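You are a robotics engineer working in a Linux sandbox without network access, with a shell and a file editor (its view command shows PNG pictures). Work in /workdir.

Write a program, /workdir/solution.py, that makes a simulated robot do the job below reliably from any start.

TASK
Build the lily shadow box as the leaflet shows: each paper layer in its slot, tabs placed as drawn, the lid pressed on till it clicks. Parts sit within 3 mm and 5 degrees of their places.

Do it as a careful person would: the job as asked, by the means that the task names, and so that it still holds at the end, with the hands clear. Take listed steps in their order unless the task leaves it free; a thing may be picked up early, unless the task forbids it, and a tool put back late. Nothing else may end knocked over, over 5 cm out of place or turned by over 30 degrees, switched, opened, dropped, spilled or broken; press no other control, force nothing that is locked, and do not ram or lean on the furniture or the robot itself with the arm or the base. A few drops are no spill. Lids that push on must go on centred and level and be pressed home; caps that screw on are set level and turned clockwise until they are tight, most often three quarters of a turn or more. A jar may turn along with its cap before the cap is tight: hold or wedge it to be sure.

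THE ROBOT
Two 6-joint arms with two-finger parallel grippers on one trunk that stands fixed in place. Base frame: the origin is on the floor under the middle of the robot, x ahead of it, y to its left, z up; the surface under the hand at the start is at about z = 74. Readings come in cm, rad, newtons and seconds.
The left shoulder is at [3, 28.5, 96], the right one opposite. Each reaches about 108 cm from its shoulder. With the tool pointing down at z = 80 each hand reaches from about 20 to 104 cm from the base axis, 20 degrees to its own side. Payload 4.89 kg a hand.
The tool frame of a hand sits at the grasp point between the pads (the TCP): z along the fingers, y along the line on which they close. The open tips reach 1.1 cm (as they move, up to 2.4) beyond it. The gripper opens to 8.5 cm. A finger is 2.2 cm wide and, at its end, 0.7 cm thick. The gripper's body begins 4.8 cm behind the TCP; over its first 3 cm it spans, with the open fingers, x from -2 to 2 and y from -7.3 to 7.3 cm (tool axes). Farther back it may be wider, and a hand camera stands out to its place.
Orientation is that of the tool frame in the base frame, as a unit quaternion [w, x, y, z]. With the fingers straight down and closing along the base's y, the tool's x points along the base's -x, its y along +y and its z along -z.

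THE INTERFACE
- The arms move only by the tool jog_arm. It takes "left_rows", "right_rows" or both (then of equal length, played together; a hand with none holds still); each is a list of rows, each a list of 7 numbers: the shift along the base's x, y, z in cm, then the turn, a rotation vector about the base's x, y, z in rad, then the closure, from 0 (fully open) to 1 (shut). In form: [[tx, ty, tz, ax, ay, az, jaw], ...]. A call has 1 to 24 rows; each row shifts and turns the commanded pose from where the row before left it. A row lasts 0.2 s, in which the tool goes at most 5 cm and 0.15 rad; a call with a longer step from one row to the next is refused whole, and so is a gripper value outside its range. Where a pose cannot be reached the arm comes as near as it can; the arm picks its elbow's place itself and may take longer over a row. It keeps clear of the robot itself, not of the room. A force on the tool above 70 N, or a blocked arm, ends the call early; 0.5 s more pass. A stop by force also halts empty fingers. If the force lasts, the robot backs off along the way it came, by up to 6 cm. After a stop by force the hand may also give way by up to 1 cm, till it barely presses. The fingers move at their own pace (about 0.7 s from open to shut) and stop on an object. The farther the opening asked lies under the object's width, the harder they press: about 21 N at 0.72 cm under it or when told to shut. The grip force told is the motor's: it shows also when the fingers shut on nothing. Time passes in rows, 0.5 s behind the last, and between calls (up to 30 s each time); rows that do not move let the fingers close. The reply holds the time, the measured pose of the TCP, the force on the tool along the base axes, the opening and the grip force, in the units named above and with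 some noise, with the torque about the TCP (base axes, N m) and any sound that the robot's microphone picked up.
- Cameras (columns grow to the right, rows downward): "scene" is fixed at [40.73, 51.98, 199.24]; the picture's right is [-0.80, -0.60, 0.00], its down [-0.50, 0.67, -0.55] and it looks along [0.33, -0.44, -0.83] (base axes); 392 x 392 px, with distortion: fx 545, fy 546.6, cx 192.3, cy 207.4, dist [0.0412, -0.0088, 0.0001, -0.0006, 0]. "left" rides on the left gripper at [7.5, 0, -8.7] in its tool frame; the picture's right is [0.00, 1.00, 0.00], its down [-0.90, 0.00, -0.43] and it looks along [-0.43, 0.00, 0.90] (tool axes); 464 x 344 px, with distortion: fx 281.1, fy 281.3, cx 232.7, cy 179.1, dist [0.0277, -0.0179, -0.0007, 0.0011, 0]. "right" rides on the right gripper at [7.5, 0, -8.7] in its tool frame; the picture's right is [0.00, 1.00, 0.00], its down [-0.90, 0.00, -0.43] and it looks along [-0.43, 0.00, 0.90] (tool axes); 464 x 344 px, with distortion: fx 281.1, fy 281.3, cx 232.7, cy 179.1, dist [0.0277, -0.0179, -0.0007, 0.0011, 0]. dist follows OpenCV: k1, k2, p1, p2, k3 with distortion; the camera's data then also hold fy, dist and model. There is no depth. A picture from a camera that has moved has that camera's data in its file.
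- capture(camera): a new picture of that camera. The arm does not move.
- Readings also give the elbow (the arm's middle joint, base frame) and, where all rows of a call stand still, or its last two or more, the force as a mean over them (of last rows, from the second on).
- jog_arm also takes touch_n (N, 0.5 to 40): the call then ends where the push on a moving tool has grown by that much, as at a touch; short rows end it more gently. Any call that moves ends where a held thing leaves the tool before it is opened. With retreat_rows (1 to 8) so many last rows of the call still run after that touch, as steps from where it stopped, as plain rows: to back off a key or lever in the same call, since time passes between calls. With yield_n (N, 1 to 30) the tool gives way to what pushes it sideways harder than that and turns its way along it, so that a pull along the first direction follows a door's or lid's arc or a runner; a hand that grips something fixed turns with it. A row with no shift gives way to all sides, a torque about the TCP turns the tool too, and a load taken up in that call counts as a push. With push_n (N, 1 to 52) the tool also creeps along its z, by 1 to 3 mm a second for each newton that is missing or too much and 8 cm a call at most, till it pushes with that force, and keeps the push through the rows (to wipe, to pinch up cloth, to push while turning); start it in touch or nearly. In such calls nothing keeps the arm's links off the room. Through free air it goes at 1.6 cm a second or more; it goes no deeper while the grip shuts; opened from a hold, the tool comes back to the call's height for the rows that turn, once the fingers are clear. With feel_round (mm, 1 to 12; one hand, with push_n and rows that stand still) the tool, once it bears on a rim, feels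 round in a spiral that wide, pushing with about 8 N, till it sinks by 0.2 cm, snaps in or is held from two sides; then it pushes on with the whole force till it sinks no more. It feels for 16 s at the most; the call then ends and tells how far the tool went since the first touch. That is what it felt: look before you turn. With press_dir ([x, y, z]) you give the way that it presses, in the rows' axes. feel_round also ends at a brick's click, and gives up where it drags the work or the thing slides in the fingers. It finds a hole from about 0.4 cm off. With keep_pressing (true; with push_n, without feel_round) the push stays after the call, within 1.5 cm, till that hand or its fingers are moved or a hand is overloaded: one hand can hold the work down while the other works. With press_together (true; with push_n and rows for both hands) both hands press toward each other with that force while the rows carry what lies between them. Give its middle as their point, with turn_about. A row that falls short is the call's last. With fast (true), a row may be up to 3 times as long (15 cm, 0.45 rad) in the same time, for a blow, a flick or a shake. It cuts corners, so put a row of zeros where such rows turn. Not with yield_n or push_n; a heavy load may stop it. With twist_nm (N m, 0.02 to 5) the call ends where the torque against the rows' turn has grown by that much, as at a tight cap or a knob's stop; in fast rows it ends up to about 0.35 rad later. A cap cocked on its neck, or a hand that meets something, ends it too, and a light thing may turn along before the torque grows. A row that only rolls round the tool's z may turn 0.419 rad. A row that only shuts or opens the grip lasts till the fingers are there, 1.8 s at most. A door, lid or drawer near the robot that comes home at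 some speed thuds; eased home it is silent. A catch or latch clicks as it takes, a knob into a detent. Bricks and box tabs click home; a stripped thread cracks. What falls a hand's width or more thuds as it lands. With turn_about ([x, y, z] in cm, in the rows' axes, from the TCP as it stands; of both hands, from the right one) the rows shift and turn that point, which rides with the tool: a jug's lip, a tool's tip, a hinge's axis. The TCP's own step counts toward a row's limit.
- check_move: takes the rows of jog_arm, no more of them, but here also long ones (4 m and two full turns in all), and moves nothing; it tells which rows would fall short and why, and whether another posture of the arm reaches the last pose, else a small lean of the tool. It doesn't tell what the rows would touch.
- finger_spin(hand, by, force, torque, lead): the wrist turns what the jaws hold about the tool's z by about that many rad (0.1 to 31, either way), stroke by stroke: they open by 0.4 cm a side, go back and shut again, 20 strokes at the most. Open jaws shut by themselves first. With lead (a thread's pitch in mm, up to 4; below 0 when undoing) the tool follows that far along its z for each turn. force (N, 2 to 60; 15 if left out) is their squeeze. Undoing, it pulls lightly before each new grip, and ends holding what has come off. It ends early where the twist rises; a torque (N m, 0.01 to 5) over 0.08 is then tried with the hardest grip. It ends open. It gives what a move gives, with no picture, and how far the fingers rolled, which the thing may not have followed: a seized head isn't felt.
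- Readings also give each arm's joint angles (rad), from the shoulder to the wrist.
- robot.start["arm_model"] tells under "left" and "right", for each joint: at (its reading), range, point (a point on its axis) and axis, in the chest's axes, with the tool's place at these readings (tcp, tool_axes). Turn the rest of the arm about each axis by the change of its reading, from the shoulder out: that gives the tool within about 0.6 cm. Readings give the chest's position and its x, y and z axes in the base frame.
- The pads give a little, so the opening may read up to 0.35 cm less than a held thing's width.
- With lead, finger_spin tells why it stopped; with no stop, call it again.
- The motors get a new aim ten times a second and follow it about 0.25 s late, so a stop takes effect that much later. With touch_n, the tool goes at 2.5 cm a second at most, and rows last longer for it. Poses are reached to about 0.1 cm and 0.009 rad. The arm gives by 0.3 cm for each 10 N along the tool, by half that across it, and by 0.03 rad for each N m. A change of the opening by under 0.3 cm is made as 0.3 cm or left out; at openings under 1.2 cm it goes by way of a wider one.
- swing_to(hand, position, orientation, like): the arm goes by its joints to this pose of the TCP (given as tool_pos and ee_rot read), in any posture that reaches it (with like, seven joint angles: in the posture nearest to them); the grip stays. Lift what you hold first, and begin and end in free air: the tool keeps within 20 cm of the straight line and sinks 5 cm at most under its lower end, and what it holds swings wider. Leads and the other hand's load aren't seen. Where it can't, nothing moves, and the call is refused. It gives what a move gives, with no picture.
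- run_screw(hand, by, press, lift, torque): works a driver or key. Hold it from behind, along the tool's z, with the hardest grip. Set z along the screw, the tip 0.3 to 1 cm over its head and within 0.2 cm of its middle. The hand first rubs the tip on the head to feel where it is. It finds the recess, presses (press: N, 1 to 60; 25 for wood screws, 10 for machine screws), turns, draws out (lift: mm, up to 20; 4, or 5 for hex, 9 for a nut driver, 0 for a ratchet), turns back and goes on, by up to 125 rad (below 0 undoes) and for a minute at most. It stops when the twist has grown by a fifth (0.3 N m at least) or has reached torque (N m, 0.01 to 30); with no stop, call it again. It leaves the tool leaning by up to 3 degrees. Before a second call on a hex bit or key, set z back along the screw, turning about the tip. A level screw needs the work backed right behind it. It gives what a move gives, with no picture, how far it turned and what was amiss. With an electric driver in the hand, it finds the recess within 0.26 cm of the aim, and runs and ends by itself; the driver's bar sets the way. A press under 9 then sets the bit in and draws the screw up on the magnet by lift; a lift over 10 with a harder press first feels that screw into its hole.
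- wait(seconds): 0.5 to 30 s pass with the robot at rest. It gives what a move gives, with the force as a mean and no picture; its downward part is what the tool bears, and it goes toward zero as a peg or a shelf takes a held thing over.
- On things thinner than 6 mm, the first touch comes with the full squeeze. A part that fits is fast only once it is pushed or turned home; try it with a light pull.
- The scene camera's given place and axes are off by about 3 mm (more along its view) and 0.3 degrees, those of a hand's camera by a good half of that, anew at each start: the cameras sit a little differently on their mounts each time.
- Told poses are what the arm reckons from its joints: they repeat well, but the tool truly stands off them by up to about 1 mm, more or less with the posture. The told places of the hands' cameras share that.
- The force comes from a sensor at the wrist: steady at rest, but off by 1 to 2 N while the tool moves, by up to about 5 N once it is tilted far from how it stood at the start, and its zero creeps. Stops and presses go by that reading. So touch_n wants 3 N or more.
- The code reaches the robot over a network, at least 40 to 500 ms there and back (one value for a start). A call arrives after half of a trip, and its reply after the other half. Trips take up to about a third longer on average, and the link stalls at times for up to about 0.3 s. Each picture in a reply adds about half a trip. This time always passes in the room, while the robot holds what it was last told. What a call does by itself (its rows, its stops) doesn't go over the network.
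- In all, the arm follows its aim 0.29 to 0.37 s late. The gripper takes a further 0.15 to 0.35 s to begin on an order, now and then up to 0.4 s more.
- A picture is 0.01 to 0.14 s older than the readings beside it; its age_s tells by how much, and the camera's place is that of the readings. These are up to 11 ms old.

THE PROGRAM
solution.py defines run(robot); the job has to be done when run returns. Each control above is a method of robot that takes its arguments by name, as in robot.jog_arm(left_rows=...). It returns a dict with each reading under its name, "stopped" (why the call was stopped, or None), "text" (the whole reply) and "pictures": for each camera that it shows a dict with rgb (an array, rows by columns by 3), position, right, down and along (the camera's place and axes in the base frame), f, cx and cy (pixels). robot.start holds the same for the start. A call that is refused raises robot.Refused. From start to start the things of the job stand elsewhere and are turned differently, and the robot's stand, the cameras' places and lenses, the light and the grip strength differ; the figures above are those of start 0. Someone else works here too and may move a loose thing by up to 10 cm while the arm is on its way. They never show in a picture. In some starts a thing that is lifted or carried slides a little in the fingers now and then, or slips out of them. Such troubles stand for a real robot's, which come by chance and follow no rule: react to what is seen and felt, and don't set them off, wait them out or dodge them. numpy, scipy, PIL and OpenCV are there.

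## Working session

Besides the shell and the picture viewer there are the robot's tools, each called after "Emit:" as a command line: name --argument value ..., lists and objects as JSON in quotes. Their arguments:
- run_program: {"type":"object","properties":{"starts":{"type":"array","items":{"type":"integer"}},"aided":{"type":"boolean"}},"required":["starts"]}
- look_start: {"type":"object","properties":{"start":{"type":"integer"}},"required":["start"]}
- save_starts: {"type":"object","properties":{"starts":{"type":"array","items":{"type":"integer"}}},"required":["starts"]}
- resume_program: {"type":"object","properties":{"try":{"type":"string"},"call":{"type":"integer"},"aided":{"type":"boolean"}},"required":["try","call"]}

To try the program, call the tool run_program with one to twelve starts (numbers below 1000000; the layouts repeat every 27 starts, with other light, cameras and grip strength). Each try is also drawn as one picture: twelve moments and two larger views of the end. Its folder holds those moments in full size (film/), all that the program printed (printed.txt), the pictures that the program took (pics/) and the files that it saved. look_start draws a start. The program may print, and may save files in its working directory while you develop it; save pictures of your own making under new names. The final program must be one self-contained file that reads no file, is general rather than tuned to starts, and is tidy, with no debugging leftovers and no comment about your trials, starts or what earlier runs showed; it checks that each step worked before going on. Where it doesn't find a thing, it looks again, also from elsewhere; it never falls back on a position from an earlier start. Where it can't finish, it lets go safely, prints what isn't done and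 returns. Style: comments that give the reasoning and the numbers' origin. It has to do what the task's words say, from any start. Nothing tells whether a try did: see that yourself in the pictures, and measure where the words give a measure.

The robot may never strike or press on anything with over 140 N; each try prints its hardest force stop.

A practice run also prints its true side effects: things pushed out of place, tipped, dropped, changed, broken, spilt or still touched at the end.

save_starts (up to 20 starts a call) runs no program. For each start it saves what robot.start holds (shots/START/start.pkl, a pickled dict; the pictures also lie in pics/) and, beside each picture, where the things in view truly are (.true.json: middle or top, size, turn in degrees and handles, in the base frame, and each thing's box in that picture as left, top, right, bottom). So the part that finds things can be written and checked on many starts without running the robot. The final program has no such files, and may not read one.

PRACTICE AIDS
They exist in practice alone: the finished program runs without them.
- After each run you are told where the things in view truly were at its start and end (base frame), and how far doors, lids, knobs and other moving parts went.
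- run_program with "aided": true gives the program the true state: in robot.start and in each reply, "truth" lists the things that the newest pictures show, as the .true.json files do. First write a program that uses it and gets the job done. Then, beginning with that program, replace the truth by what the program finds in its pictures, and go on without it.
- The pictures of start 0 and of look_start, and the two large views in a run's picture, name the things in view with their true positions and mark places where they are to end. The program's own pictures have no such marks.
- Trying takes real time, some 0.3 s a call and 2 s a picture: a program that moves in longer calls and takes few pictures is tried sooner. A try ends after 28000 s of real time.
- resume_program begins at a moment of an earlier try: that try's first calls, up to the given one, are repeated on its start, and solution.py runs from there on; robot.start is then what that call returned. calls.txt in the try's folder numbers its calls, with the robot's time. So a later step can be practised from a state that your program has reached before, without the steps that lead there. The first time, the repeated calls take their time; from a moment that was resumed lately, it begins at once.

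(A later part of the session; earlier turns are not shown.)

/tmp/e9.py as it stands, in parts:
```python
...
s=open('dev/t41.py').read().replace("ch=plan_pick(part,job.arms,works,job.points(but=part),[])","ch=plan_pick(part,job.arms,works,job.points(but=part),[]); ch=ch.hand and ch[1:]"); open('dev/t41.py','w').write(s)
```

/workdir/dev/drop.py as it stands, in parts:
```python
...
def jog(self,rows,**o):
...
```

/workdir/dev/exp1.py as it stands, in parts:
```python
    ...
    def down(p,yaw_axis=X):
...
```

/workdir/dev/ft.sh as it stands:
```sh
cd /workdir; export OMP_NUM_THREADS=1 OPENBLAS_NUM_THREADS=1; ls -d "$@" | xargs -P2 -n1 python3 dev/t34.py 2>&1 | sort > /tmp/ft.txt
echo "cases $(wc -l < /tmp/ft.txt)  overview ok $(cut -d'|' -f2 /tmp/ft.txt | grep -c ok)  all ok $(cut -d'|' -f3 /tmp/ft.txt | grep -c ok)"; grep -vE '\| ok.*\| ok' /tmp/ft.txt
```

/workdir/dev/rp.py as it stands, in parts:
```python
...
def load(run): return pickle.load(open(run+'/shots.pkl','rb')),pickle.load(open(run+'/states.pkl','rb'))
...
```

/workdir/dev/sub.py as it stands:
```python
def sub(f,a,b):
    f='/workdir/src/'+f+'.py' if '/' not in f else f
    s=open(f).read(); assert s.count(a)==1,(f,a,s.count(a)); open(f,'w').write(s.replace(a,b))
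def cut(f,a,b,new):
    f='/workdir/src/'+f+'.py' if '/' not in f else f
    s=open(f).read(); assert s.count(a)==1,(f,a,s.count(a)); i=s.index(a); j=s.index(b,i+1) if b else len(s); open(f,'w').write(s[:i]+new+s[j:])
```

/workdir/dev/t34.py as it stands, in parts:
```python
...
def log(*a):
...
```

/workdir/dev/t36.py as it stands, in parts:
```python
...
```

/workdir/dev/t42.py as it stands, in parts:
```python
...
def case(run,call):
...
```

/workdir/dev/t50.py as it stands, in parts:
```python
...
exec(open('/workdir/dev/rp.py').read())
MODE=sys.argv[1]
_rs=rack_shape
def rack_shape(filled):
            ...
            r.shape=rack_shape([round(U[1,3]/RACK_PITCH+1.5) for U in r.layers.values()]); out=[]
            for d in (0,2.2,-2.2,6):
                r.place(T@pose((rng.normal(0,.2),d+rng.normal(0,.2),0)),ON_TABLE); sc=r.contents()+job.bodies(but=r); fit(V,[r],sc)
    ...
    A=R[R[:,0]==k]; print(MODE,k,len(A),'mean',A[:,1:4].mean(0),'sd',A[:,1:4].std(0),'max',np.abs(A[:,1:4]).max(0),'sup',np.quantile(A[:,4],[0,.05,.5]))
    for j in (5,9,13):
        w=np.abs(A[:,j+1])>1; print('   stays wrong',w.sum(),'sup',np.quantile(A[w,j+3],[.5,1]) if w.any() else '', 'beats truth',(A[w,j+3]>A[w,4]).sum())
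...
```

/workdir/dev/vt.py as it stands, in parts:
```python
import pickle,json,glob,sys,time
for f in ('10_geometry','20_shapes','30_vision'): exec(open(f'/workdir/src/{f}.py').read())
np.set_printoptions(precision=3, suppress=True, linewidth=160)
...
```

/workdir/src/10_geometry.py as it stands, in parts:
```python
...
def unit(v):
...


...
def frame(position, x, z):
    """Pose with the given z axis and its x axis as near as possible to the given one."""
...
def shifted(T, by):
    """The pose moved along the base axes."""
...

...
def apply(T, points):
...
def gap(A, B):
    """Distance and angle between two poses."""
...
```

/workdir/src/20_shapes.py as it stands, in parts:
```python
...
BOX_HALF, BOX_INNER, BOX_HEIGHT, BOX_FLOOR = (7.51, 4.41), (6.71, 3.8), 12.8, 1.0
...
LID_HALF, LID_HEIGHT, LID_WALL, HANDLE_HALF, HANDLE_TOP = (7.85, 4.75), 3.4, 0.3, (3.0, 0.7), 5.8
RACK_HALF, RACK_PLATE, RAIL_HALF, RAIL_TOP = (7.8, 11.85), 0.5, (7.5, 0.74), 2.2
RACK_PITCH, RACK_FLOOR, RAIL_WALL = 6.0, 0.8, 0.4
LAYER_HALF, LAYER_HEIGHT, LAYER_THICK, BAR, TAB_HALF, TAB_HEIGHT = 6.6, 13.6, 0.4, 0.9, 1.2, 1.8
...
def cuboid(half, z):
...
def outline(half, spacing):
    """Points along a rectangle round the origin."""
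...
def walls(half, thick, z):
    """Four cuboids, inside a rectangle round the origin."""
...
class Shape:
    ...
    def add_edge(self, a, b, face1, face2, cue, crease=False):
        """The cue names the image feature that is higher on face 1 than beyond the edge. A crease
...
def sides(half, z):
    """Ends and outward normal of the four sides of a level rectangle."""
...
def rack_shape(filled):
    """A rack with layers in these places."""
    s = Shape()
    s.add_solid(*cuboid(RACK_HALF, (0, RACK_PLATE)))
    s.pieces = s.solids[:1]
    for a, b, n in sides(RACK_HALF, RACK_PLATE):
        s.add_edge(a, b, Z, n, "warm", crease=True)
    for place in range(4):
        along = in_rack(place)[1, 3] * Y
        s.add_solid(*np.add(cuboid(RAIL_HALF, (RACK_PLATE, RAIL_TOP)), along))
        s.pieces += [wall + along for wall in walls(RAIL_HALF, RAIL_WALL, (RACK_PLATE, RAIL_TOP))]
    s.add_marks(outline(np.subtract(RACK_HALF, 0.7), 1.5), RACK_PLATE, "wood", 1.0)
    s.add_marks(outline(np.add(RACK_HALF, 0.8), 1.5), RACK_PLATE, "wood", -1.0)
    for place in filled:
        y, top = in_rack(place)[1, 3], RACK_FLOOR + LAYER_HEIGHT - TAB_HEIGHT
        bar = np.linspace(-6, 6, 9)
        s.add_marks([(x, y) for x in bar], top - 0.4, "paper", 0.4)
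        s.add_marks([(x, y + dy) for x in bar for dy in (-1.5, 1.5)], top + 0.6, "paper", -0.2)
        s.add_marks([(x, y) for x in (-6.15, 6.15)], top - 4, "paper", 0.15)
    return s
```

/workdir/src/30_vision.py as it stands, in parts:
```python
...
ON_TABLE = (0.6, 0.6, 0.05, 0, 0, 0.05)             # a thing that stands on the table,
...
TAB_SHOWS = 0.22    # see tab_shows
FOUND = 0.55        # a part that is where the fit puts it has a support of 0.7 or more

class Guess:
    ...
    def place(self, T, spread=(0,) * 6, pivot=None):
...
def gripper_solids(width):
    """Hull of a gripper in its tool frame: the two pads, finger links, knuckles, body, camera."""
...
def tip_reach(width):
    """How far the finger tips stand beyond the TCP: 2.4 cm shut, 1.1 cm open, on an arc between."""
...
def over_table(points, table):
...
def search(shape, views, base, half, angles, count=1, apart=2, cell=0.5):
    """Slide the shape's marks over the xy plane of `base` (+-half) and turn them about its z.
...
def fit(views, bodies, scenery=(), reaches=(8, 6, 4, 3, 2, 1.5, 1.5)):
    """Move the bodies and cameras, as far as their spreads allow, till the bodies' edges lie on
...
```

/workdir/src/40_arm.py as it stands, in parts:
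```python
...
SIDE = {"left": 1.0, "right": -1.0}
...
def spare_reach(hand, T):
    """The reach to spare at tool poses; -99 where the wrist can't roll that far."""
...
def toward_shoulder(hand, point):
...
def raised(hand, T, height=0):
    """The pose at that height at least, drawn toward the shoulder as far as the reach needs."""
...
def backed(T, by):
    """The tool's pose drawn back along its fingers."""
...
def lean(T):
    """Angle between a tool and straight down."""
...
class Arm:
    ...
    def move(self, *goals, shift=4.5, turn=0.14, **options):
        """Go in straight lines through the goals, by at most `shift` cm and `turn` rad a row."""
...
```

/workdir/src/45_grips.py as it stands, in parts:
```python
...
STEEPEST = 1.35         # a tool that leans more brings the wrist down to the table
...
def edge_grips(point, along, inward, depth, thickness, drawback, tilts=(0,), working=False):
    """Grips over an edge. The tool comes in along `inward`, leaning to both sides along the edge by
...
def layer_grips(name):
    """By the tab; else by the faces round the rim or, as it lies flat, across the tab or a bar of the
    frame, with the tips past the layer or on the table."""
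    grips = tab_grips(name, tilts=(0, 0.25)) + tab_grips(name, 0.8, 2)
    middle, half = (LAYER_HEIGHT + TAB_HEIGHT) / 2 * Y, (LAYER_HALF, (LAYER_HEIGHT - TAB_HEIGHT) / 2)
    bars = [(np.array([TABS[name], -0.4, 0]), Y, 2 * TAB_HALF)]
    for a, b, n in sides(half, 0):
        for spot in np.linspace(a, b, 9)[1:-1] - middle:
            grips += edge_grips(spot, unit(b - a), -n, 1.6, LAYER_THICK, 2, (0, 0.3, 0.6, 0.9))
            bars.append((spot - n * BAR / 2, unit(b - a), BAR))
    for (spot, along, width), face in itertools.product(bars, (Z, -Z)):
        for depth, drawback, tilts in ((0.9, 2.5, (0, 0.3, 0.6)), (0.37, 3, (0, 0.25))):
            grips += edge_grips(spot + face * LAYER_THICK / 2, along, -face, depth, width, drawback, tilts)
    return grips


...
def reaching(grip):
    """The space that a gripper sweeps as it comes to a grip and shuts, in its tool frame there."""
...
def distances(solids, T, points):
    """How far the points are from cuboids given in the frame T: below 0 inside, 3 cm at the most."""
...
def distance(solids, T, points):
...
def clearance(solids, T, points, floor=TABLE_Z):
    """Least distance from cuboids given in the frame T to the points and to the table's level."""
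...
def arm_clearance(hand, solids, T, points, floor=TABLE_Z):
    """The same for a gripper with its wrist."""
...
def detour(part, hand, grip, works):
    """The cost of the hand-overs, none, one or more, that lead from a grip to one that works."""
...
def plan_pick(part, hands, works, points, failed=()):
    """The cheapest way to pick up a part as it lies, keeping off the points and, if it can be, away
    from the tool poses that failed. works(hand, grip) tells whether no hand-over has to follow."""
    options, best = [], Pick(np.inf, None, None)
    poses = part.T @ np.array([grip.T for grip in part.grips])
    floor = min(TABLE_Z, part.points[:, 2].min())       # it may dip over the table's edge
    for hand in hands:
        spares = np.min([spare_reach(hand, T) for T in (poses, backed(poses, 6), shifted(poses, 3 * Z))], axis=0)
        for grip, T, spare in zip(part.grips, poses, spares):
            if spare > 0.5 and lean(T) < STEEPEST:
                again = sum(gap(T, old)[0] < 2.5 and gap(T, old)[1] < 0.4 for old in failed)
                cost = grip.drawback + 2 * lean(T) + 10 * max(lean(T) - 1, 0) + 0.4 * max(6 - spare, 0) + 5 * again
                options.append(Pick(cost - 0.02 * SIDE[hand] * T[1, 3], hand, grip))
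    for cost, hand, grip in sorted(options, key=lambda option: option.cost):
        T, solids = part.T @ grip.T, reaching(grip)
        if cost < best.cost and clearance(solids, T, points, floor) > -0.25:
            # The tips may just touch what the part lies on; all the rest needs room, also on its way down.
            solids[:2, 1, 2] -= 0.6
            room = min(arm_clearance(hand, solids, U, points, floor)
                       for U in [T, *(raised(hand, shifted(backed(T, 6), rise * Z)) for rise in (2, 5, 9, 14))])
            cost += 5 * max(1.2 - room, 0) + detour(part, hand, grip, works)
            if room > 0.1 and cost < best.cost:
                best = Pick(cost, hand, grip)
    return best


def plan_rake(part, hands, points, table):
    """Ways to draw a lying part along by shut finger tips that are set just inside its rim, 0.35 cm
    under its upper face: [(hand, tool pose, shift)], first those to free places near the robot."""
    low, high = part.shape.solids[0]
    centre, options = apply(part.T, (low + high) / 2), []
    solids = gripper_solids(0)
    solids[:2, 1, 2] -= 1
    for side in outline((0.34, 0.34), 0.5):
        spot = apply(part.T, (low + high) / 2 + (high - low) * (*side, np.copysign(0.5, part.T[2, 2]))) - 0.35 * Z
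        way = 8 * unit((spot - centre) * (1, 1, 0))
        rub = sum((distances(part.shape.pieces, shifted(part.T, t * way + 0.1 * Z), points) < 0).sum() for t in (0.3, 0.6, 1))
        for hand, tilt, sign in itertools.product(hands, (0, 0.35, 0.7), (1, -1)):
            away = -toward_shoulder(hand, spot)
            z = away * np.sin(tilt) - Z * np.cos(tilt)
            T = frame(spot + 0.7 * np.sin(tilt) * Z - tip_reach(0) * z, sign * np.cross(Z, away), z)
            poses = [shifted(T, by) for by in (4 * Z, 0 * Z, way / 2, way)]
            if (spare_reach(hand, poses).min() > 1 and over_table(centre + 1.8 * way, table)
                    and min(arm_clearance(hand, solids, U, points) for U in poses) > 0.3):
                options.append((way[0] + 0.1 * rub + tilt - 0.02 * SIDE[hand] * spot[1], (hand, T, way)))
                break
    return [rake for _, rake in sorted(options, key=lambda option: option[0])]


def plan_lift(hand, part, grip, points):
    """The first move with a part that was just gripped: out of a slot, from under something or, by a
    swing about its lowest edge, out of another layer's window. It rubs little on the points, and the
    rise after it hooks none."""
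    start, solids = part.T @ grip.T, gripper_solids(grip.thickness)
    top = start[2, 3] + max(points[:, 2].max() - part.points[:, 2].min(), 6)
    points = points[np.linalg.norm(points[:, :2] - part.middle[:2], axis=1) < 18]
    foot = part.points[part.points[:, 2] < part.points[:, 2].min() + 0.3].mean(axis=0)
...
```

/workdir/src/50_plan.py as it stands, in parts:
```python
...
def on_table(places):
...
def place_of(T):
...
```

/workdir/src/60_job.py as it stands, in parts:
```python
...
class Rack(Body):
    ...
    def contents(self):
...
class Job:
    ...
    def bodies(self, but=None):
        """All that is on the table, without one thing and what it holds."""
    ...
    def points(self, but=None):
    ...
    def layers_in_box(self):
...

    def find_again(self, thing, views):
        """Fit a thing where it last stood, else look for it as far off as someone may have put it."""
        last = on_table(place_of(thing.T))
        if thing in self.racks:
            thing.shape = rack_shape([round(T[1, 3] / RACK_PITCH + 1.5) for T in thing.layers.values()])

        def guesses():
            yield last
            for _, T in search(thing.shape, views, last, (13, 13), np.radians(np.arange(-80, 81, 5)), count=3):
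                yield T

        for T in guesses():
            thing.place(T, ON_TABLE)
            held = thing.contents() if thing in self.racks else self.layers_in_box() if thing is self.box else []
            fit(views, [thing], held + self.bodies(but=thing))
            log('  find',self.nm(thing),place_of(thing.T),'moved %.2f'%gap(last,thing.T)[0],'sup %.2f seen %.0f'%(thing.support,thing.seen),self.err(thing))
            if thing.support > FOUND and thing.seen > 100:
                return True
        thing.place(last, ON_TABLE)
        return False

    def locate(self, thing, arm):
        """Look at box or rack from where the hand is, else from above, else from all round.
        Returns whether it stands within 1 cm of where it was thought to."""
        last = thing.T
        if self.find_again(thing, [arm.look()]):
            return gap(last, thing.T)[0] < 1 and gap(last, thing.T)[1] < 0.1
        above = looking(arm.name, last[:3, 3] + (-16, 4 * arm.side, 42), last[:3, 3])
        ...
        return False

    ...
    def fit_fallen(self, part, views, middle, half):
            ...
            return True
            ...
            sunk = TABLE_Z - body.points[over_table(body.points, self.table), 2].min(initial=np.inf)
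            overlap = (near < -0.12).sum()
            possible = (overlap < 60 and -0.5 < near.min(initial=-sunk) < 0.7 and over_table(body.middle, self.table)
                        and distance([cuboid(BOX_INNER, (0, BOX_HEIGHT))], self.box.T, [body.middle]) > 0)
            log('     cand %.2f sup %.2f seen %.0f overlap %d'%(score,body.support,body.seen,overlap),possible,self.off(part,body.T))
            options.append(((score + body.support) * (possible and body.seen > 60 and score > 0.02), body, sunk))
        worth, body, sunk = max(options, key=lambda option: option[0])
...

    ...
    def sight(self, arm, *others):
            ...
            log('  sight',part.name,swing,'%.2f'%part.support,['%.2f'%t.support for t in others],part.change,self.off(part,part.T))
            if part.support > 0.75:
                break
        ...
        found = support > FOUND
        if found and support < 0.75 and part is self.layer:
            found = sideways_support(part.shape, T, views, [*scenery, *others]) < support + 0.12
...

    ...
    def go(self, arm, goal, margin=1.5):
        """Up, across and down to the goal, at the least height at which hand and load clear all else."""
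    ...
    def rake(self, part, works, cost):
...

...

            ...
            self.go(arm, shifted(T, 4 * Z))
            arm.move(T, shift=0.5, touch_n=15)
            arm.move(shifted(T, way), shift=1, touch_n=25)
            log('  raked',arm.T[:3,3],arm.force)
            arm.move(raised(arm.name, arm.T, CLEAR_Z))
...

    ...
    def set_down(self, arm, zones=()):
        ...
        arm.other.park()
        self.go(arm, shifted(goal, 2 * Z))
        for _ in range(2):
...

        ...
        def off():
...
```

View /workdir/view/r_o.png

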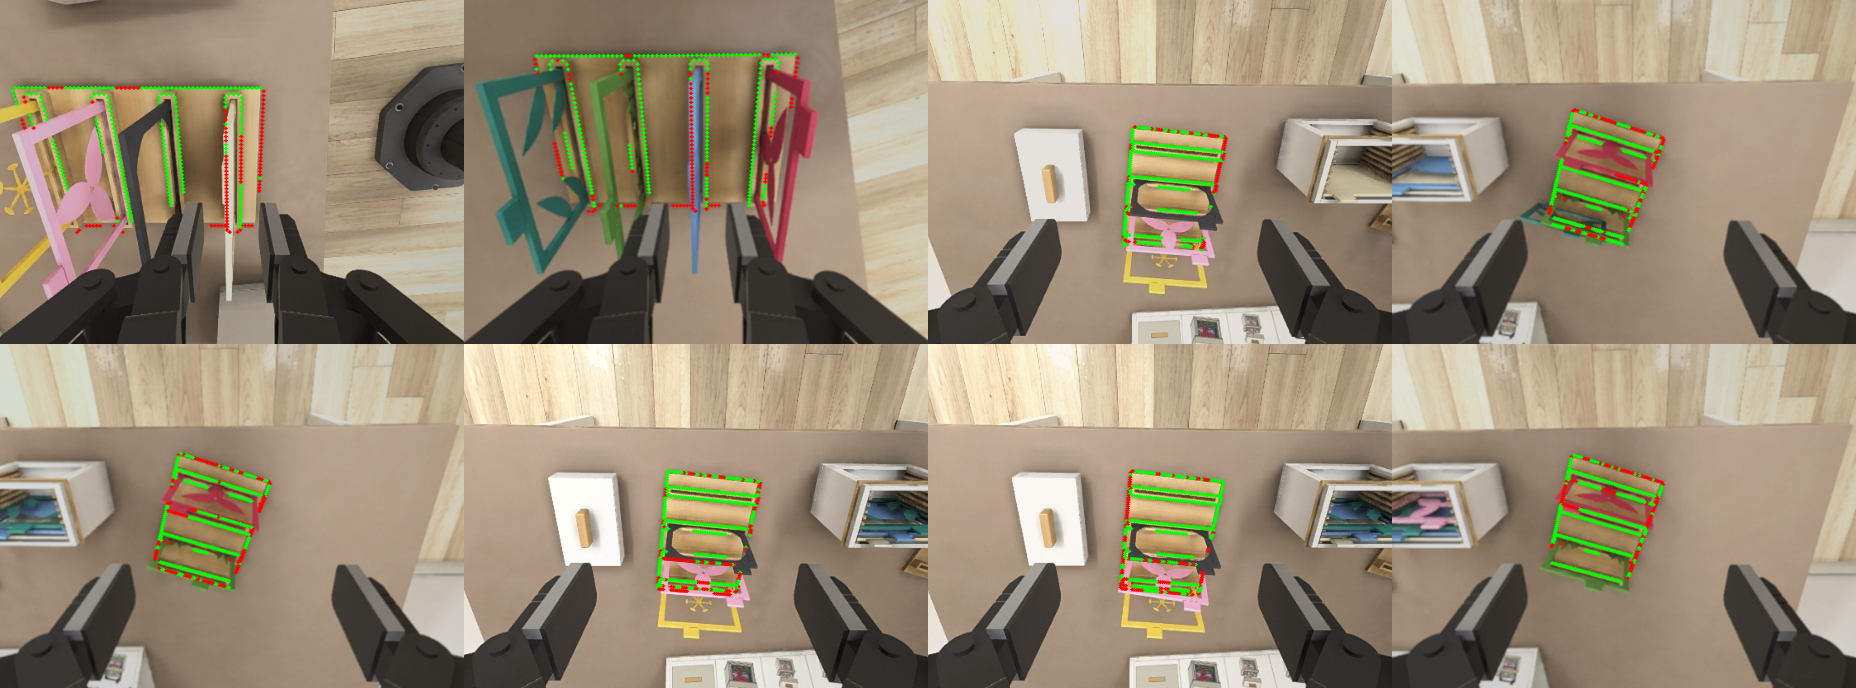

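```bash
cd /workdir; python3 - <<'E'
import pickle
S=pickle.load(open('runs/020_start19/shots.pkl','rb'))
print([t for s in S[:3] for t in s['truth'] if 'rack' in t['name']][0])
E
sed -i 's/^MODE=sys.argv\[1\]/MODE=sys.argv[1]\nif ":" in MODE:\n    v=list(map(float,MODE.split(":")[1].split(","))); RACK_HALF=tuple(v[:2]); RACK_PLATE=v[2]; RAIL_HALF=tuple(v[3:5]); RAIL_TOP=v[5]/; s/for d in (0,2.2,-2.2,6)/for d in ((0,) if ":" in MODE else (0,2.2,-2.2,6))/; s/for j in (5,9,13):/for j in (5,9,13)[:(R.shape[1]-5)\/\/4]:/' dev/t50.py
export OMP_NUM_THREADS=1; R="runs/020_start12 runs/020_start19 runs/020_start14 runs/020_start16"
(for m in 7.8,11.85,.5,7.5,.74,2.2 7.5,11.85,.5,7.5,.74,2.2 7.5,11.6,.5,7.5,.74,2.2 7.5,11.6,.8,7.5,.74,2.2; do python3 dev/t50.py o:$m $R; done) > /tmp/a.txt 2>&1 & (for m in 7.6,11.7,.8,7.4,.74,2.2 7.4,11.5,.8,7.4,.74,2.2 7.8,11.85,.8,7.5,.74,2.2 7.6,11.85,.8,7.3,.74,2.2; do python3 dev/t50.py o:$m $R; done) > /tmp/b.txt 2>&1; wait; cat /tmp/a.txt /tmp/b.txt
```

```text
{'name': 'slotted rack', 'centre': [88.3, 22.5, 75.1], 'size': [15.0, 23.0, 2.2], 'yaw': -85.0, 'tilt': 0, 'foot_top_z': [74.0, 76.2]}
o:7.8,11.85,.5,7.5,.74,2.2 1 26 mean [-0.01 -0.01 -0.2 ] sd [0.26 0.08 0.28] max [0.41 0.2  0.6 ] sup [0.67 0.68 0.74]
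o:7.8,11.85,.5,7.5,.74,2.2 4 42 mean [ 0.05 -0.04 -0.24] sd [0.17 0.1  0.25] max [0.45 0.2  0.57] sup [0.67 0.68 0.78]
o:7.5,11.85,.5,7.5,.74,2.2 1 26 mean [ 0.04 -0.01 -0.2 ] sd [0.09 0.08 0.28] max [0.31 0.2  0.6 ] sup [0.66 0.66 0.73]
o:7.5,11.85,.5,7.5,.74,2.2 4 42 mean [ 0.04 -0.06 -0.24] sd [0.09 0.1  0.26] max [0.27 0.2  0.58] sup [0.66 0.7  0.79]
o:7.5,11.6,.5,7.5,.74,2.2 1 26 mean [ 0.04 -0.   -0.2 ] sd [0.09 0.08 0.28] max [0.31 0.19 0.6 ] sup [0.7  0.7  0.76]
o:7.5,11.6,.5,7.5,.74,2.2 4 42 mean [ 0.05 -0.04 -0.24] sd [0.09 0.1  0.26] max [0.2  0.21 0.6 ] sup [0.71 0.71 0.82]
o:7.5,11.6,.8,7.5,.74,2.2 1 26 mean [ 0.04 -0.01 -0.21] sd [0.14 0.08 0.29] max [0.43 0.2  0.6 ] sup [0.66 0.68 0.74]
o:7.5,11.6,.8,7.5,.74,2.2 4 42 mean [ 0.06 -0.03 -0.24] sd [0.1  0.1  0.26] max [0.25 0.2  0.6 ] sup [0.73 0.77 0.85]
o:7.6,11.7,.8,7.4,.74,2.2 1 26 mean [ 0.02 -0.01 -0.2 ] sd [0.11 0.08 0.28] max [0.33 0.2  0.6 ] sup [0.65 0.67 0.76]
o:7.6,11.7,.8,7.4,.74,2.2 4 42 mean [ 0.05 -0.01 -0.25] sd [0.09 0.11 0.24] max [0.25 0.2  0.58] sup [0.62 0.7  0.74]
o:7.4,11.5,.8,7.4,.74,2.2 1 26 mean [ 0.05 -0.01 -0.21] sd [0.21 0.08 0.27] max [0.52 0.2  0.59] sup [0.73 0.75 0.8 ]
o:7.4,11.5,.8,7.4,.74,2.2 4 42 mean [ 0.06 -0.06 -0.24] sd [0.17 0.1  0.27] max [0.36 0.23 0.62] sup [0.71 0.75 0.84]
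o:7.8,11.85,.8,7.5,.74,2.2 1 26 mean [-0.01 -0.   -0.19] sd [0.24 0.09 0.28] max [0.39 0.23 0.6 ] sup [0.55 0.66 0.72]
o:7.8,11.85,.8,7.5,.74,2.2 4 42 mean [ 0.02 -0.05 -0.25] sd [0.14 0.1  0.25] max [0.33 0.2  0.56] sup [0.64 0.66 0.74]
o:7.6,11.85,.8,7.3,.74,2.2 1 26 mean [ 0.02 -0.01 -0.2 ] sd [0.11 0.08 0.28] max [0.33 0.19 0.6 ] sup [0.66 0.67 0.73]
o:7.6,11.85,.8,7.3,.74,2.2 4 42 mean [ 0.06 -0.04 -0.25] sd [0.07 0.1  0.26] max [0.22 0.19 0.58] sup [0.64 0.68 0.78]
```

```bash
cd /workdir; export OMP_NUM_THREADS=1; R="runs/020_start12 runs/020_start19 runs/020_start14 runs/020_start16"
(for m in 7.5,11.5,.8,7.5,.74,2.2 7.5,11.5,.8,7.4,.74,2.2 7.5,11.5,.8,7.5,.7,2.2; do python3 dev/t50.py o:$m $R; done) > /tmp/a.txt 2>&1 & (for m in 7.5,11.5,.7,7.3,.74,2.2 7.5,11.5,.8,7.2,.74,2.2 7.5,11.5,.8,7.5,.8,2.2; do python3 dev/t50.py o:$m $R; done) > /tmp/b.txt 2>&1; wait; cat /tmp/a.txt /tmp/b.txt; grep -n "RACK_PLATE\|RACK_FLOOR\|RACK_HALF" src/*.py | cut -c1-60
```

```text
o:7.5,11.5,.8,7.5,.74,2.2 1 26 mean [ 0.04 -0.01 -0.22] sd [0.14 0.08 0.26] max [0.43 0.2  0.6 ] sup [0.75 0.78 0.82]
o:7.5,11.5,.8,7.5,.74,2.2 4 42 mean [ 0.06 -0.06 -0.23] sd [0.12 0.1  0.26] max [0.3  0.21 0.58] sup [0.74 0.78 0.87]
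o:7.5,11.5,.8,7.4,.74,2.2 1 26 mean [ 0.04 -0.01 -0.21] sd [0.13 0.08 0.27] max [0.42 0.2  0.6 ] sup [0.74 0.77 0.84]
o:7.5,11.5,.8,7.4,.74,2.2 4 42 mean [ 0.07 -0.06 -0.23] sd [0.1  0.1  0.26] max [0.27 0.21 0.58] sup [0.73 0.77 0.87]
o:7.5,11.5,.8,7.5,.7,2.2 1 26 mean [ 0.04 -0.01 -0.22] sd [0.13 0.1  0.28] max [0.39 0.23 0.65] sup [0.61 0.62 0.71]
o:7.5,11.5,.8,7.5,.7,2.2 4 42 mean [ 0.06 -0.07 -0.24] sd [0.11 0.1  0.26] max [0.27 0.23 0.59] sup [0.69 0.74 0.84]
o:7.5,11.5,.7,7.3,.74,2.2 1 26 mean [ 0.03 -0.01 -0.21] sd [0.12 0.08 0.27] max [0.39 0.19 0.6 ] sup [0.76 0.78 0.83]
o:7.5,11.5,.7,7.3,.74,2.2 4 42 mean [ 0.05 -0.06 -0.23] sd [0.08 0.1  0.26] max [0.21 0.21 0.58] sup [0.76 0.81 0.91]
o:7.5,11.5,.8,7.2,.74,2.2 1 26 mean [ 0.03 -0.01 -0.21] sd [0.13 0.08 0.27] max [0.42 0.2  0.6 ] sup [0.75 0.79 0.87]
o:7.5,11.5,.8,7.2,.74,2.2 4 42 mean [ 0.04 -0.07 -0.23] sd [0.07 0.1  0.27] max [0.23 0.21 0.58] sup [0.78 0.82 0.91]
o:7.5,11.5,.8,7.5,.8,2.2 1 26 mean [ 0.04 -0.01 -0.2 ] sd [0.15 0.09 0.3 ] max [0.47 0.19 0.59] sup [0.48 0.51 0.66]
o:7.5,11.5,.8,7.5,.8,2.2 4 42 mean [ 0.05 -0.06 -0.22] sd [0.11 0.1  0.25] max [0.29 0.22 0.61] sup [0.7  0.74 0.84]
src/20_shapes.py:13:RACK_HALF, RACK_PLATE, RAIL_HALF, RAIL_T
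src/20_shapes.py:14:RACK_PITCH, RACK_FLOOR, RAIL_WALL = 6.0,
src/20_shapes.py:186:    return pose((0, (place - 1.5) * RAC
src/20_shapes.py:198:    s.add_solid(*cuboid(RACK_HALF, (0, 
src/20_shapes.py:200:    for a, b, n in sides(RACK_HALF, RAC
src/20_shapes.py:204:        s.add_solid(*np.add(cuboid(RAIL
src/20_shapes.py:205:        s.pieces += [wall + along for w
src/20_shapes.py:206:    s.add_marks(outline(np.subtract(RAC
src/20_shapes.py:207:    s.add_marks(outline(np.add(RACK_HAL
src/20_shapes.py:209:        y, top = in_rack(place)[1, 3], 
src/50_plan.py:77:    gaps = room(leg(start, goals, 8), RACK
src/50_plan.py:78:    able = (reach(goals) > 2) & (gaps.min(
src/60_job.py:51:        return [(place_of(thing.T), RACK_HA
src/60_job.py:187:        part.place(shifted(part.T, (TABLE_
src/60_job.py:422:            later = [(place_of(rack.T) - (
src/60_job.py:460:        self.clear_lid([(place, RACK_HALF)
```

```bash
cd /workdir; python3 - <<'E'
exec(open('dev/sub.py').read())
sub('20_shapes',"RACK_HALF, RACK_PLATE, RAIL_HALF, RAIL_TOP = (7.8, 11.85), 0.5, (7.5, 0.74), 2.2\nRACK_PITCH, RACK_FLOOR, RAIL_WALL = 6.0, 0.8, 0.4",
"RACK_HALF, RACK_PLATE, RACK_PITCH, RAIL_HALF, RAIL_TOP, RAIL_WALL = (7.5, 11.5), 0.8, 6.0, (7.2, 0.74), 2.2, 0.4")
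for f in ('20_shapes','60_job'):
    p='src/%s.py'%f; s=open(p).read().replace('RACK_FLOOR','RACK_PLATE'); open(p,'w').write(s)
sub('20_shapes',"""        s.pieces += [wall + along for wall in walls(RAIL_HALF, RAIL_WALL, (RACK_PLATE, RAIL_TOP))]
""","""        s.pieces += [wall + along for wall in walls(RAIL_HALF, RAIL_WALL, (RACK_PLATE, RAIL_TOP))]
        for a, b, n in sides(RAIL_HALF, RAIL_TOP):
            s.add_edge(a + along, b + along, Z, n, "light", crease=True)
""")
E
grep -l "left the tool" runs/0*/log.txt runs/0*/printed.txt 2>/dev/null | while read f; do d=$(dirname $f); grep -A40 "left the tool" $f | awk -v d=$d '/left the tool/{s=1; n=$1} s&&/LOST/{l=$0} s&&/ fallen /{print d, n, l, "|", $0; s=0}' ; done | sed -E 's/ +/ /g' | cut -c1-150; grep -c "took" runs/01[5-9]*/log.txt runs/020*/log.txt | awk -F: '{s+=$2} END{print s" takes"}'; grep -h "took" runs/019*/log.txt runs/020*/log.txt | awk '{print $3,$4}' | sort | uniq -c | tr '\n' ';'
```

```text
runs/017_start19 514 515 LOST lid [68.68 50.02 94.61] | 533 fallen lid 0.82 sup 0.47 [87.02 23.15 80.7 ] ERR [ 18.22 -26.95 3.8 ] tilt 47/0
runs/017_start2 256 257 LOST green layer [85.98 36.64 91.53] | 275 fallen green layer 1.01 sup 0.86 [86.64 35.43 80.33] ERR [-0.06 -0.17 -1.27] tilt 1
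runs/017_start25 216 217 LOST lid [ 69.42 -13.94 82.83] | 235 fallen lid 1.76 sup 1.00 [ 69.3 -14. 77. ] ERR [-0.1 -0.1 0.1] tilt 0/0
runs/018_start10 61 62 LOST lid [ 66.51 -22.04 82.33] | 80 fallen lid 1.71 sup 0.99 [ 66.57 -21.74 77.04] ERR [-0.13 -0.14 0.14] tilt 1/0
runs/019_start0 320 321 LOST pink [ 85.47 -33.94 92.71] | 339 fallen pink 1.28 sup 0.93 [ 84.47 -38.44 81.72] ERR [ 0.17 -0.04 0.12] tilt 5/4
runs/019_start10 20 21 LOST lid [67.28 -4.03 82.84] | 39 fallen lid 2.16 sup 1.00 [67.4 -4.01 76.95] ERR [-0.1 -0.21 0.05] tilt 0/0
runs/019_start10 522 523 LOST yellow [ 88.35 -45.11 92.44] | 541 fallen yellow 0.90 sup 0.83 [ 89.22 -44.59 81.8 ] ERR [-0.18 -0.09 0.2 ] tilt 4/4
runs/019_start15 21 22 LOST lid [69.76 -7.03 96.28] | 40 fallen lid 2.13 sup 1.00 [69.48 -3.2 77.1 ] ERR [-0.22 -0. 0.2 ] tilt 0/0
runs/019_start15 106 107 LOST cream [ 67.34 -26.23 91.57] | 125 fallen cream 1.61 sup 0.98 [ 67.94 -22.74 81.8 ] ERR [-0.16 0.06 0.2 ] tilt 3/3
runs/019_start9 290 291 LOST teal [90.86 26.12 91.5 ] | 309 fallen teal 1.21 sup 0.78 [90.56 24.74 81.72] ERR [-0.04 -0.06 0.12] tilt 4/3
runs/020_start13 113 114 LOST cream [ 83.82 -0.13 107.07] | 133 fallen cream 1.82 sup 0.97 [88.88 8.4 74.49] ERR [ 0.08 -0. 0.29] tilt 88/90
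runs/020_start20 181 182 LOST cream [ 72.76 -11.83 103.46] | 200 fallen cream 1.69 sup 0.99 [ 75.89 -14.13 74.33] ERR [-0.11 0.07 0.13] tilt 89/90
runs/020_start20 484 182 LOST cream [ 72.76 -11.83 103.46] | 501 fallen teal 1.08 sup 0.74 [86.6 23.89 81.73] ERR [-0.2 -0.01 0.43] tilt 21/19
157 takes
      7 black 0;     13 blue 0;     16 cream 0;      6 green 0;     11 pink 0;     10 red 0;      5 teal 0;      2 teal 0.3;      5 teal 0.6;      7 yellow 0;      1 yellow 0.3;      1 yellow 0.6;      1 yellow 1;
```

```bash
cd /workdir; cat > dev/t51.py <<'E'
exec(open('/workdir/dev/t42.py').read())
for a in sys.argv[1:]:
    job,part,works=case(a.split(':')[0],int(a.split(':')[1])); points=job.points(but=part); rows=[]
    for hand in SIDE:
        for grip in part.grips:
            T=part.T@grip.T; spare=min(spare_reach(hand,U) for U in (T,backed(T,6),shifted(T,3*Z)))
            if spare<-3 or lean(T)>STEEPEST: continue
            solids=reaching(grip); c=clearance(solids,T,points); solids[:2,1,2]-=.6
            each=[distance(solids[k:k+1],T,points) for k in range(len(solids))]
            rooms=[arm_clearance(hand,solids,U,points) for U in [T,*(raised(hand,shifted(backed(T,6),r*Z)) for r in (2,5,9,14))]]
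            rows.append((min(c+.35,*rooms,spare-.4),hand,grip.thickness,grip.T[:3,3],round(float(lean(T)),2),round(float(spare),1),round(float(c),2),np.array(rooms),int(np.argmin(each))))
    print(a,part.middle,len(rows))
    for r in sorted(rows,key=lambda r:-r[0])[:7]: print('  %.2f'%r[0],*r[1:])
E
OMP_NUM_THREADS=1 python3 dev/t51.py 020_start20:388 020_start25:120 020_start12:203 020_start20:208
```

```text
020_start20:388 [86.78 23.86 81.28] 265
  0.02 left 0.4 [-7.62 -9.94  0.  ] 1.29 14.0 0.02 [0.02 1.53 3.   3.   3.  ] 2
  -0.14 left 0.4 [-7.6 -9.3  0. ] 1.01 18.1 -0.14 [-0.14  2.85  3.    3.    3.  ] 2
  -0.14 left 0.4 [-7.6 -9.3  0. ] 1.01 18.1 -0.14 [-0.14  2.17  3.    3.    3.  ] 3
  -0.18 right 0.4 [ 7.6  -1.92  0.  ] 1.0 4.7 -0.32 [-0.18  3.    3.    3.    3.  ] 1
  -0.18 right 0.4 [ 7.6  -1.92  0.  ] 1.0 4.7 -0.32 [-0.18  3.    3.    3.    3.  ] 0
  -0.18 left 0.4 [-7.6  -1.92  0.  ] 1.01 20.5 -0.25 [-0.18  3.    3.    3.    3.  ] 1
  -0.18 left 0.4 [-7.6  -1.92  0.  ] 1.01 20.5 -0.25 [-0.18  3.    3.    3.    3.  ] 0
020_start25:120 [ 84.15 -13.09  76.49] 4
  -0.96 right 2.4 [ 4.2  -1.09  1.87] 0.32 11.8 -0.96 [-0.96 -0.21  1.09  3.    3.  ] 5
  -1.14 right 2.4 [ 4.2  -0.98  2.37] 0.27 10.6 -1.14 [-1.14 -0.35  1.33  3.    3.  ] 6
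  -1.87 right 2.4 [ 4.2  -0.4   2.17] 0.03 3.9 -1.87 [-1.87 -0.64  1.09  3.    3.  ] 6
  -1.90 right 2.4 [ 4.2  -0.4   1.64] 0.03 3.9 -1.9 [-1.9  -0.7   1.09  3.    3.  ] 7
020_start12:203 [83.56 18.6  81.17] 284
  1.28 left 0.4 [ 7.35 -1.4   0.  ] 0.73 15.9 1.28 [1.28 3.   3.   3.   3.  ] 8
  1.28 right 0.4 [ 7.35 -1.4   0.  ] 0.73 14.7 1.28 [1.28 3.   3.   3.   3.  ] 8
  1.01 left 0.4 [ 6.3 -0.8  0. ] 0.67 16.8 0.75 [1.01 3.   3.   3.   3.  ] 0
  1.01 right 0.4 [ 6.3 -0.8  0. ] 0.67 13.2 0.75 [1.01 3.   3.   3.   3.  ] 0
  0.81 left 0.4 [ 5.66 -0.78  0.  ] 0.45 18.8 0.7 [0.81 3.   3.   3.   3.  ] 3
  0.81 left 0.4 [ 5.66 -0.78  0.  ] 0.45 18.8 0.7 [0.81 3.   3.   3.   3.  ] 2
  0.81 right 0.4 [ 5.66 -0.78  0.  ] 0.45 8.4 0.7 [0.81 3.   3.   3.   3.  ] 3
020_start20:208 [ 75.91 -14.09  74.29] 28
  0.06 right 2.4 [ 4.2  -1.09 -1.87] 0.3 20.5 -0.26 [0.06 0.87 1.15 3.   3.  ] 5
  0.05 left 2.4 [ 4.2  -1.09 -1.87] 0.3 0.4 -0.26 [0.06 0.64 0.7  2.75 3.  ] 5
  -0.28 left 2.4 [ 4.2  -0.98 -2.37] 0.25 2.0 -0.28 [-0.28  0.8   0.95  3.    3.  ] 8
  -0.28 right 2.4 [ 4.2  -0.98 -2.37] 0.25 20.7 -0.28 [-0.28  0.8   0.95  3.    3.  ] 8
  -1.57 left 2.4 [ 4.2  -0.98 -2.37] 0.25 2.0 -1.57 [-1.57  0.8   0.95  3.    3.  ] 9
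  -1.57 right 2.4 [ 4.2  -0.98 -2.37] 0.25 20.7 -1.57 [-1.57  0.8   0.95  3.    3.  ] 9
  -1.67 left 2.4 [ 4.2  -1.09 -1.87] 0.3 0.4 -1.67 [-1.67  0.64  0.7   2.75  3.  ] 9
```

```bash
cd /workdir; python3 - <<'E'
exec(open('dev/sub.py').read())
sub('30_vision',"FOUND = 0.55        # a part that is where the fit puts it has a support of 0.7 or more",
"FOUND, SURE = 0.55, 0.75    # supports: a part in full view has 0.75 or more, one that is partly covered less")
cut('60_job',"    def find_again(self, thing, views):","    def locate(self",'''    def find_again(self, thing, views):
        """Fit a thing where it last stood; unless that is sure, also look for it near there, then farther off."""
        last, others = on_table(place_of(thing.T)), self.bodies(but=thing)
        if thing in self.racks:
            thing.shape = rack_shape([round(T[1, 3] / RACK_PITCH + 1.5) for T in thing.layers.values()])

        def guesses():
            yield last
            for half in (13, 28):
                for _, T in search(thing.shape, views, last, (half, half), np.radians(np.arange(-80, 81, 5)), count=3):
                    if all(gap(T, rack.T)[0] > 10 for rack in self.racks if rack is not thing):
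                        yield T

        best, support = last, FOUND
        for T in guesses():
            thing.place(T, ON_TABLE)
            held = thing.contents() if thing in self.racks else self.layers_in_box() if thing is self.box else []
            fit(views, [thing], held + others)
            log('  find',self.nm(thing),place_of(thing.T),'moved %.2f'%gap(last,thing.T)[0],'sup %.2f seen %.0f'%(thing.support,thing.seen),self.err(thing))
            if thing.support > support and thing.seen > 100:
                best, support = thing.T, thing.support
            if support > SURE:
                break
        thing.place(best, ON_TABLE)
        return support > FOUND

''')
sub('60_job',"""            overlap = (near < -0.12).sum()
            possible = (overlap < 60 and -0.5 < near.min(initial=-sunk) < 0.7 and over_table(body.middle, self.table)
                        and distance([cuboid(BOX_INNER, (0, BOX_HEIGHT))], self.box.T, [body.middle]) > 0)
""","""            overlap = (near < -0.12).sum()
            possible = (-0.5 < near.min(initial=-sunk) < 0.7 and over_table(body.middle, self.table)
                        and distance([cuboid(BOX_INNER, (0, BOX_HEIGHT))], self.box.T, [body.middle]) > 0)
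""")
sub('60_job',"options.append(((score + body.support) * (possible and body.seen > 60 and score > 0.02), body, sunk))",
"options.append(((score + body.support - overlap / 150) * (possible and body.seen > 60 and score > 0.02), body, sunk))")
sub('60_job',"            if part.support > 0.75:","            if part.support > SURE:")
sub('60_job',"if found and support < 0.75 and part is self.layer:","if found and support < SURE and part is self.layer:")
sub('45_grips',"""            grips += edge_grips(spot, unit(b - a), -n, 1.6, LAYER_THICK, 2, (0, 0.3, 0.6, 0.9))
""","""            for depth, drawback in ((1.6, 2), (1.1, 4)):
                grips += edge_grips(spot, unit(b - a), -n, depth, LAYER_THICK, drawback, (0, 0.3, 0.6, 0.9))
""")
sub('45_grips',"""        if cost < best.cost and clearance(solids, T, points, floor) > -0.25:
            # The tips may just touch what the part lies on; all the rest needs room, also on its way down.
""","""        if cost < best.cost and clearance(solids, T, points, floor) > -0.4:
            # The tips may just touch what the part lies on; all the rest needs room, also on its way down.
            # Failing that, a brush will do: the hand feels its way, and the layers have play.
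""")
sub('45_grips',"""            cost += 5 * max(1.2 - room, 0) + detour(part, hand, grip, works)
            if room > 0.1 and cost < best.cost:""","""            cost += 5 * max(1.2 - room, 0) + 10 * (room < 0.1) + detour(part, hand, grip, works)
            if room > -0.3 and cost < best.cost:""")
cut('45_grips',"def plan_rake(part","def plan_lift",'''def plan_rake(part, hands, points, table):
    """Ways to draw a lying part along by shut finger tips that press on it near its rim:
    [(hand, tool pose, shift)], first those to free places near the robot."""
    if abs(part.T[2, 2]) < 0.7:
        return []
    low, high = part.shape.solids[0]
    centre, options = apply(part.T, (low + high) / 2), []
    solids = gripper_solids(0)
    solids[:2, 1, 2] -= 1
    for side in outline((0.42, 0.42), 0.5):
        spot = apply(part.T, (low + high) / 2 + (high - low) * (*side, np.copysign(0.5, part.T[2, 2])))
        way = 8 * unit((spot - centre) * (1, 1, 0))
        rub = sum((distances(part.shape.pieces, shifted(part.T, t * way + 0.1 * Z), points) < 0).sum() for t in (0.3, 0.6, 1))
        for hand, tilt, sign in itertools.product(hands, (0, 0.35, 0.7), (1, -1)):
            away = -toward_shoulder(hand, spot)
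            z = away * np.sin(tilt) - Z * np.cos(tilt)
            T = frame(spot + 0.7 * np.sin(tilt) * (Z + away) - tip_reach(0) * z, sign * np.cross(Z, away), z)
            poses = [shifted(T, by) for by in (4 * Z, 0 * Z, way / 2, way)]
            if (spare_reach(hand, poses).min() > 1 and over_table(centre + 1.8 * way, table)
                    and min(arm_clearance(hand, solids, U, points) for U in poses) > 0.5):
                options.append((way[0] + 0.1 * rub + tilt - 0.02 * SIDE[hand] * spot[1], (hand, T, way)))
                break
    return [rake for _, rake in sorted(options, key=lambda option: option[0])]


''')
sub('60_job',"""            arm.move(T, shift=0.5, touch_n=15)
            arm.move(shifted(T, way), shift=1, touch_n=25)
""","""            arm.move(T, shift=0.5, touch_n=8)
            arm.jog(np.outer([0] * 10 + [1 / 14] * 14, [*way, 0, 0, 0]), push_n=8, press_dir=[0, 0, -1])
""")
sub('60_job',"        self.go(arm, shifted(goal, 2 * Z))","        self.go(arm, shifted(goal, 2 * Z), margin=2.5)")
E
cat > dev/t52.py <<'E'
exec(open('/workdir/dev/t42.py').read())
for a in sys.argv[1:]:
    job,part,works=case(a.split(':')[0],int(a.split(':')[1])); t0=time.time(); points=job.points(but=part)
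    c,h,g=plan_pick(part,job.arms,works,points,[])
    print(a,'%.1f'%c,h,g and (g.thickness,g.drawback,g.T[:3,3],'%.2f'%lean(part.T@g.T)),'%.0fs'%(time.time()-t0),[(r[0],r[1][:3,3],r[2]) for r in plan_rake(part,job.arms,points,job.table)[:2]])
E
export OMP_NUM_THREADS=1; python3 dev/t52.py 020_start20:388 020_start25:120 020_start12:203 020_start20:208 020_start20:236; timeout 540 sh dev/ft.sh runs/018_* runs/019_* runs/020_start1[2349] > /tmp/ft0.txt 2>&1; grep -v "| ok .*| ok " /tmp/ft0.txt
```

```text
020_start20:388 15.3 left (0.4, np.float64(5.8), array([ -8.1 , -10.77,   0.  ]), '1.01') 7s []
020_start25:120 inf None None 0s [('left', array([ 77.83, -12.92,  79.07]), array([-8.  , -0.24,  0.  ])), ('left', array([ 78.02, -18.44,  79.18]), array([-5.15, -6.12,  0.  ]))]
020_start12:203 3.7 left (0.4, np.int64(0), array([-1.7,  1.1,  0. ]), '0.34') 1s []
020_start20:208 26.5 right (2.4, 3.4, array([ 4.2 , -1.09, -1.87]), '0.30') 0s [('left', array([ 71.45, -17.51,  76.89]), array([-7.05, -3.78,  0.  ])), ('right', array([ 68.57, -13.38,  76.98]), array([-7.78,  1.88,  0.  ]))]
cases 93  overview ok 83  all ok 88
018_start4 226 teal   tilt  21 | WRONG e 0.7 tilt  21 1.08 sup 0.83 1.8s | ok    e 0.4 tilt  21 0.90 sup 0.75 2.9s
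018_start5  81 cream  tilt   7 | WRONG e 1.4 tilt 173 1.33 sup 0.91 1.8s | ok    e 0.2 tilt   6 1.46 sup 0.91 4.0s
018_start8 200 teal   tilt  21 | WRONG e 0.8 tilt  21 0.95 sup 0.82 1.5s | ok    e 0.2 tilt  20 1.18 sup 0.89 2.5s
018_start8 300 teal   tilt  79 | WRONG e 2.0 tilt  15 0.91 sup 0.61 1.7s | miss  e 3.8 tilt   0 0.00 sup 0.78 2.9s
019_start0 398 red    tilt  90 | miss  e 81.4 tilt   0 0.00 sup 0.42 1.3s | miss  e 81.4 tilt   0 0.00 sup 0.39 2.1s
019_start10 223 teal   tilt  22 | WRONG e 0.9 tilt  85 0.81 sup 0.68 1.5s | ok    e 0.4 tilt  21 1.11 sup 0.77 2.8s
019_start10 728 black  tilt  17 | miss  e 41.1 tilt   0 0.55 sup 0.48 1.7s | miss  e 41.1 tilt   0 0.00 sup 0.18 2.7s
019_start15 113 cream  tilt   3 | ok    e 0.5 tilt   2 1.39 sup 0.91 1.9s | WRONG e 1.0 tilt  90 1.19 sup 0.68 4.1s
019_start4 666 green  tilt  90 | miss  e 98.1 tilt   0 0.00 sup 0.14 1.3s | miss  e 98.1 tilt   0 0.00 sup 0.09 2.5s
020_start13 662 yellow tilt 100 | WRONG e 10.3 tilt  40 1.08 sup 0.72 1.6s | ok    e 0.2 tilt 100 1.80 sup 0.94 2.9s
020_start14 148 blue   tilt   3 | WRONG e 0.8 tilt   1 1.46 sup 0.80 1.5s | ok    e 0.2 tilt   2 1.69 sup 0.87 2.8sTraceback (most recent call last):
  File "/workdir/dev/t52.py", line 3, in <module>
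    job,part,works=case(a.split(':')[0],int(a.split(':')[1])); t0=time.time(); points=job.points(but=part)
                   ~~~~^^^^^^^^^^^^^^^^^^^^^^^^^^^^^^^^^^^^^^
  File "<string>", line 3, in case
StopIteration
```

```bash
cd /workdir; export OMP_NUM_THREADS=1; python3 dev/t36.py 019_start15:113 | cut -c1-110; python3 dev/t36.py 018_start4:226 | tail -11 | cut -c1-110
```

```text
019_start15:113 [68.1, -22.8, 81.6] 3 (np.float64(58.5), np.float64(-66.0), np.float64(64.5))
  in slot? cream 3 0.01 sup 0.32 [72.69 -3.65 81.82]
     cand 0.73 sup 0.91 seen 634 overlap 37 True [ 68.01 -22.87  82.14]
     cand 0.68 sup 0.91 seen 631 overlap 41 True [ 68.03 -22.9   82.05]
     cand 0.68 sup 0.43 seen 213 overlap 8 False [ 68.04 -23.84  81.04]
     cand 0.66 sup 0.82 seen 557 overlap 34 True [ 67.93 -22.85  80.48]
     cand 0.65 sup 0.83 seen 561 overlap 36 False [ 67.96 -22.88  80.36]
     cand 0.63 sup 0.81 seen 352 overlap 27 True [ 67.78 -22.92  80.39]
     cand 0.63 sup 0.46 seen 197 overlap 7 False [ 68.47 -22.68  80.11]
     cand 0.63 sup 0.71 seen 404 overlap 31 True [ 67.92 -23.18  81.13]
     cand 0.42 sup 0.91 seen 629 overlap 40 True [ 68.02 -22.88  82.07]
     cand -0.00 sup 0.74 seen 309 overlap 35 True [74.84 -3.89 82.28]
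  fallen cream 1.39 sup 0.91 [ 68.01 -22.87  82.14] [ 68.01 -22.87  82.14]
  in slot? cream 7 0.02 sup 0.47 [71.05 -3.58 81.75]
     cand 0.64 sup 0.80 seen 1497 overlap 46 True [ 68.09 -22.82  81.82]
     cand 0.60 sup 0.71 seen 1292 overlap 52 True [ 68.03 -22.81  80.5 ]
     cand 0.56 sup 0.71 seen 1292 overlap 53 True [ 68.03 -22.81  80.5 ]
     cand 0.52 sup 0.68 seen 1015 overlap 0 True [ 67.97 -22.5   80.2 ]
     cand 0.51 sup 0.60 seen 997 overlap 16 True [ 68.25 -22.18  81.03]
     cand 0.50 sup 0.61 seen 1155 overlap 14 True [ 67.93 -23.1   81.72]
     cand 0.49 sup 0.80 seen 1491 overlap 46 True [ 68.09 -22.81  81.82]
     cand 0.49 sup 0.61 seen 1157 overlap 35 True [ 68.09 -22.73  81.97]
     cand 0.47 sup 0.80 seen 1498 overlap 42 True [ 68.09 -22.82  81.81]
     cand 0.00 sup 0.78 seen 425 overlap 64 True [74.78 -3.88 82.06]
  fallen cream 1.19 sup 0.68 [ 67.97 -22.5   80.2 ] [ 67.97 -22.5   80.2 ]
     cand 0.34 sup 0.60 seen 667 overlap 37 True [88.34 26.5  80.69]
     cand 0.33 sup 0.75 seen 674 overlap 26 True [88.14 26.27 81.51]
     cand 0.31 sup 0.59 seen 417 overlap 2 False [89.86 25.91 77.1 ]
     cand 0.26 sup 0.69 seen 590 overlap 34 True [88.5  25.62 80.32]
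     cand 0.26 sup 0.75 seen 462 overlap 20 True [88.33 26.22 80.98]
     cand 0.24 sup 0.64 seen 928 overlap 34 True [88.34 26.87 80.79]
     cand 0.24 sup 0.79 seen 531 overlap 30 True [88.49 25.41 80.  ]
     cand 0.23 sup 0.51 seen 583 overlap 12 True [87.74 25.5  82.79]
     cand 0.02 sup 0.33 seen 428 overlap 0 True [90.85 25.56 82.1 ]
     cand 0.00 sup 0.49 seen 216 overlap 23 False [71.48  2.   81.92]
  fallen teal 0.90 sup 0.75 [88.14 26.27 81.51] [88.14 26.27 81.51]
```

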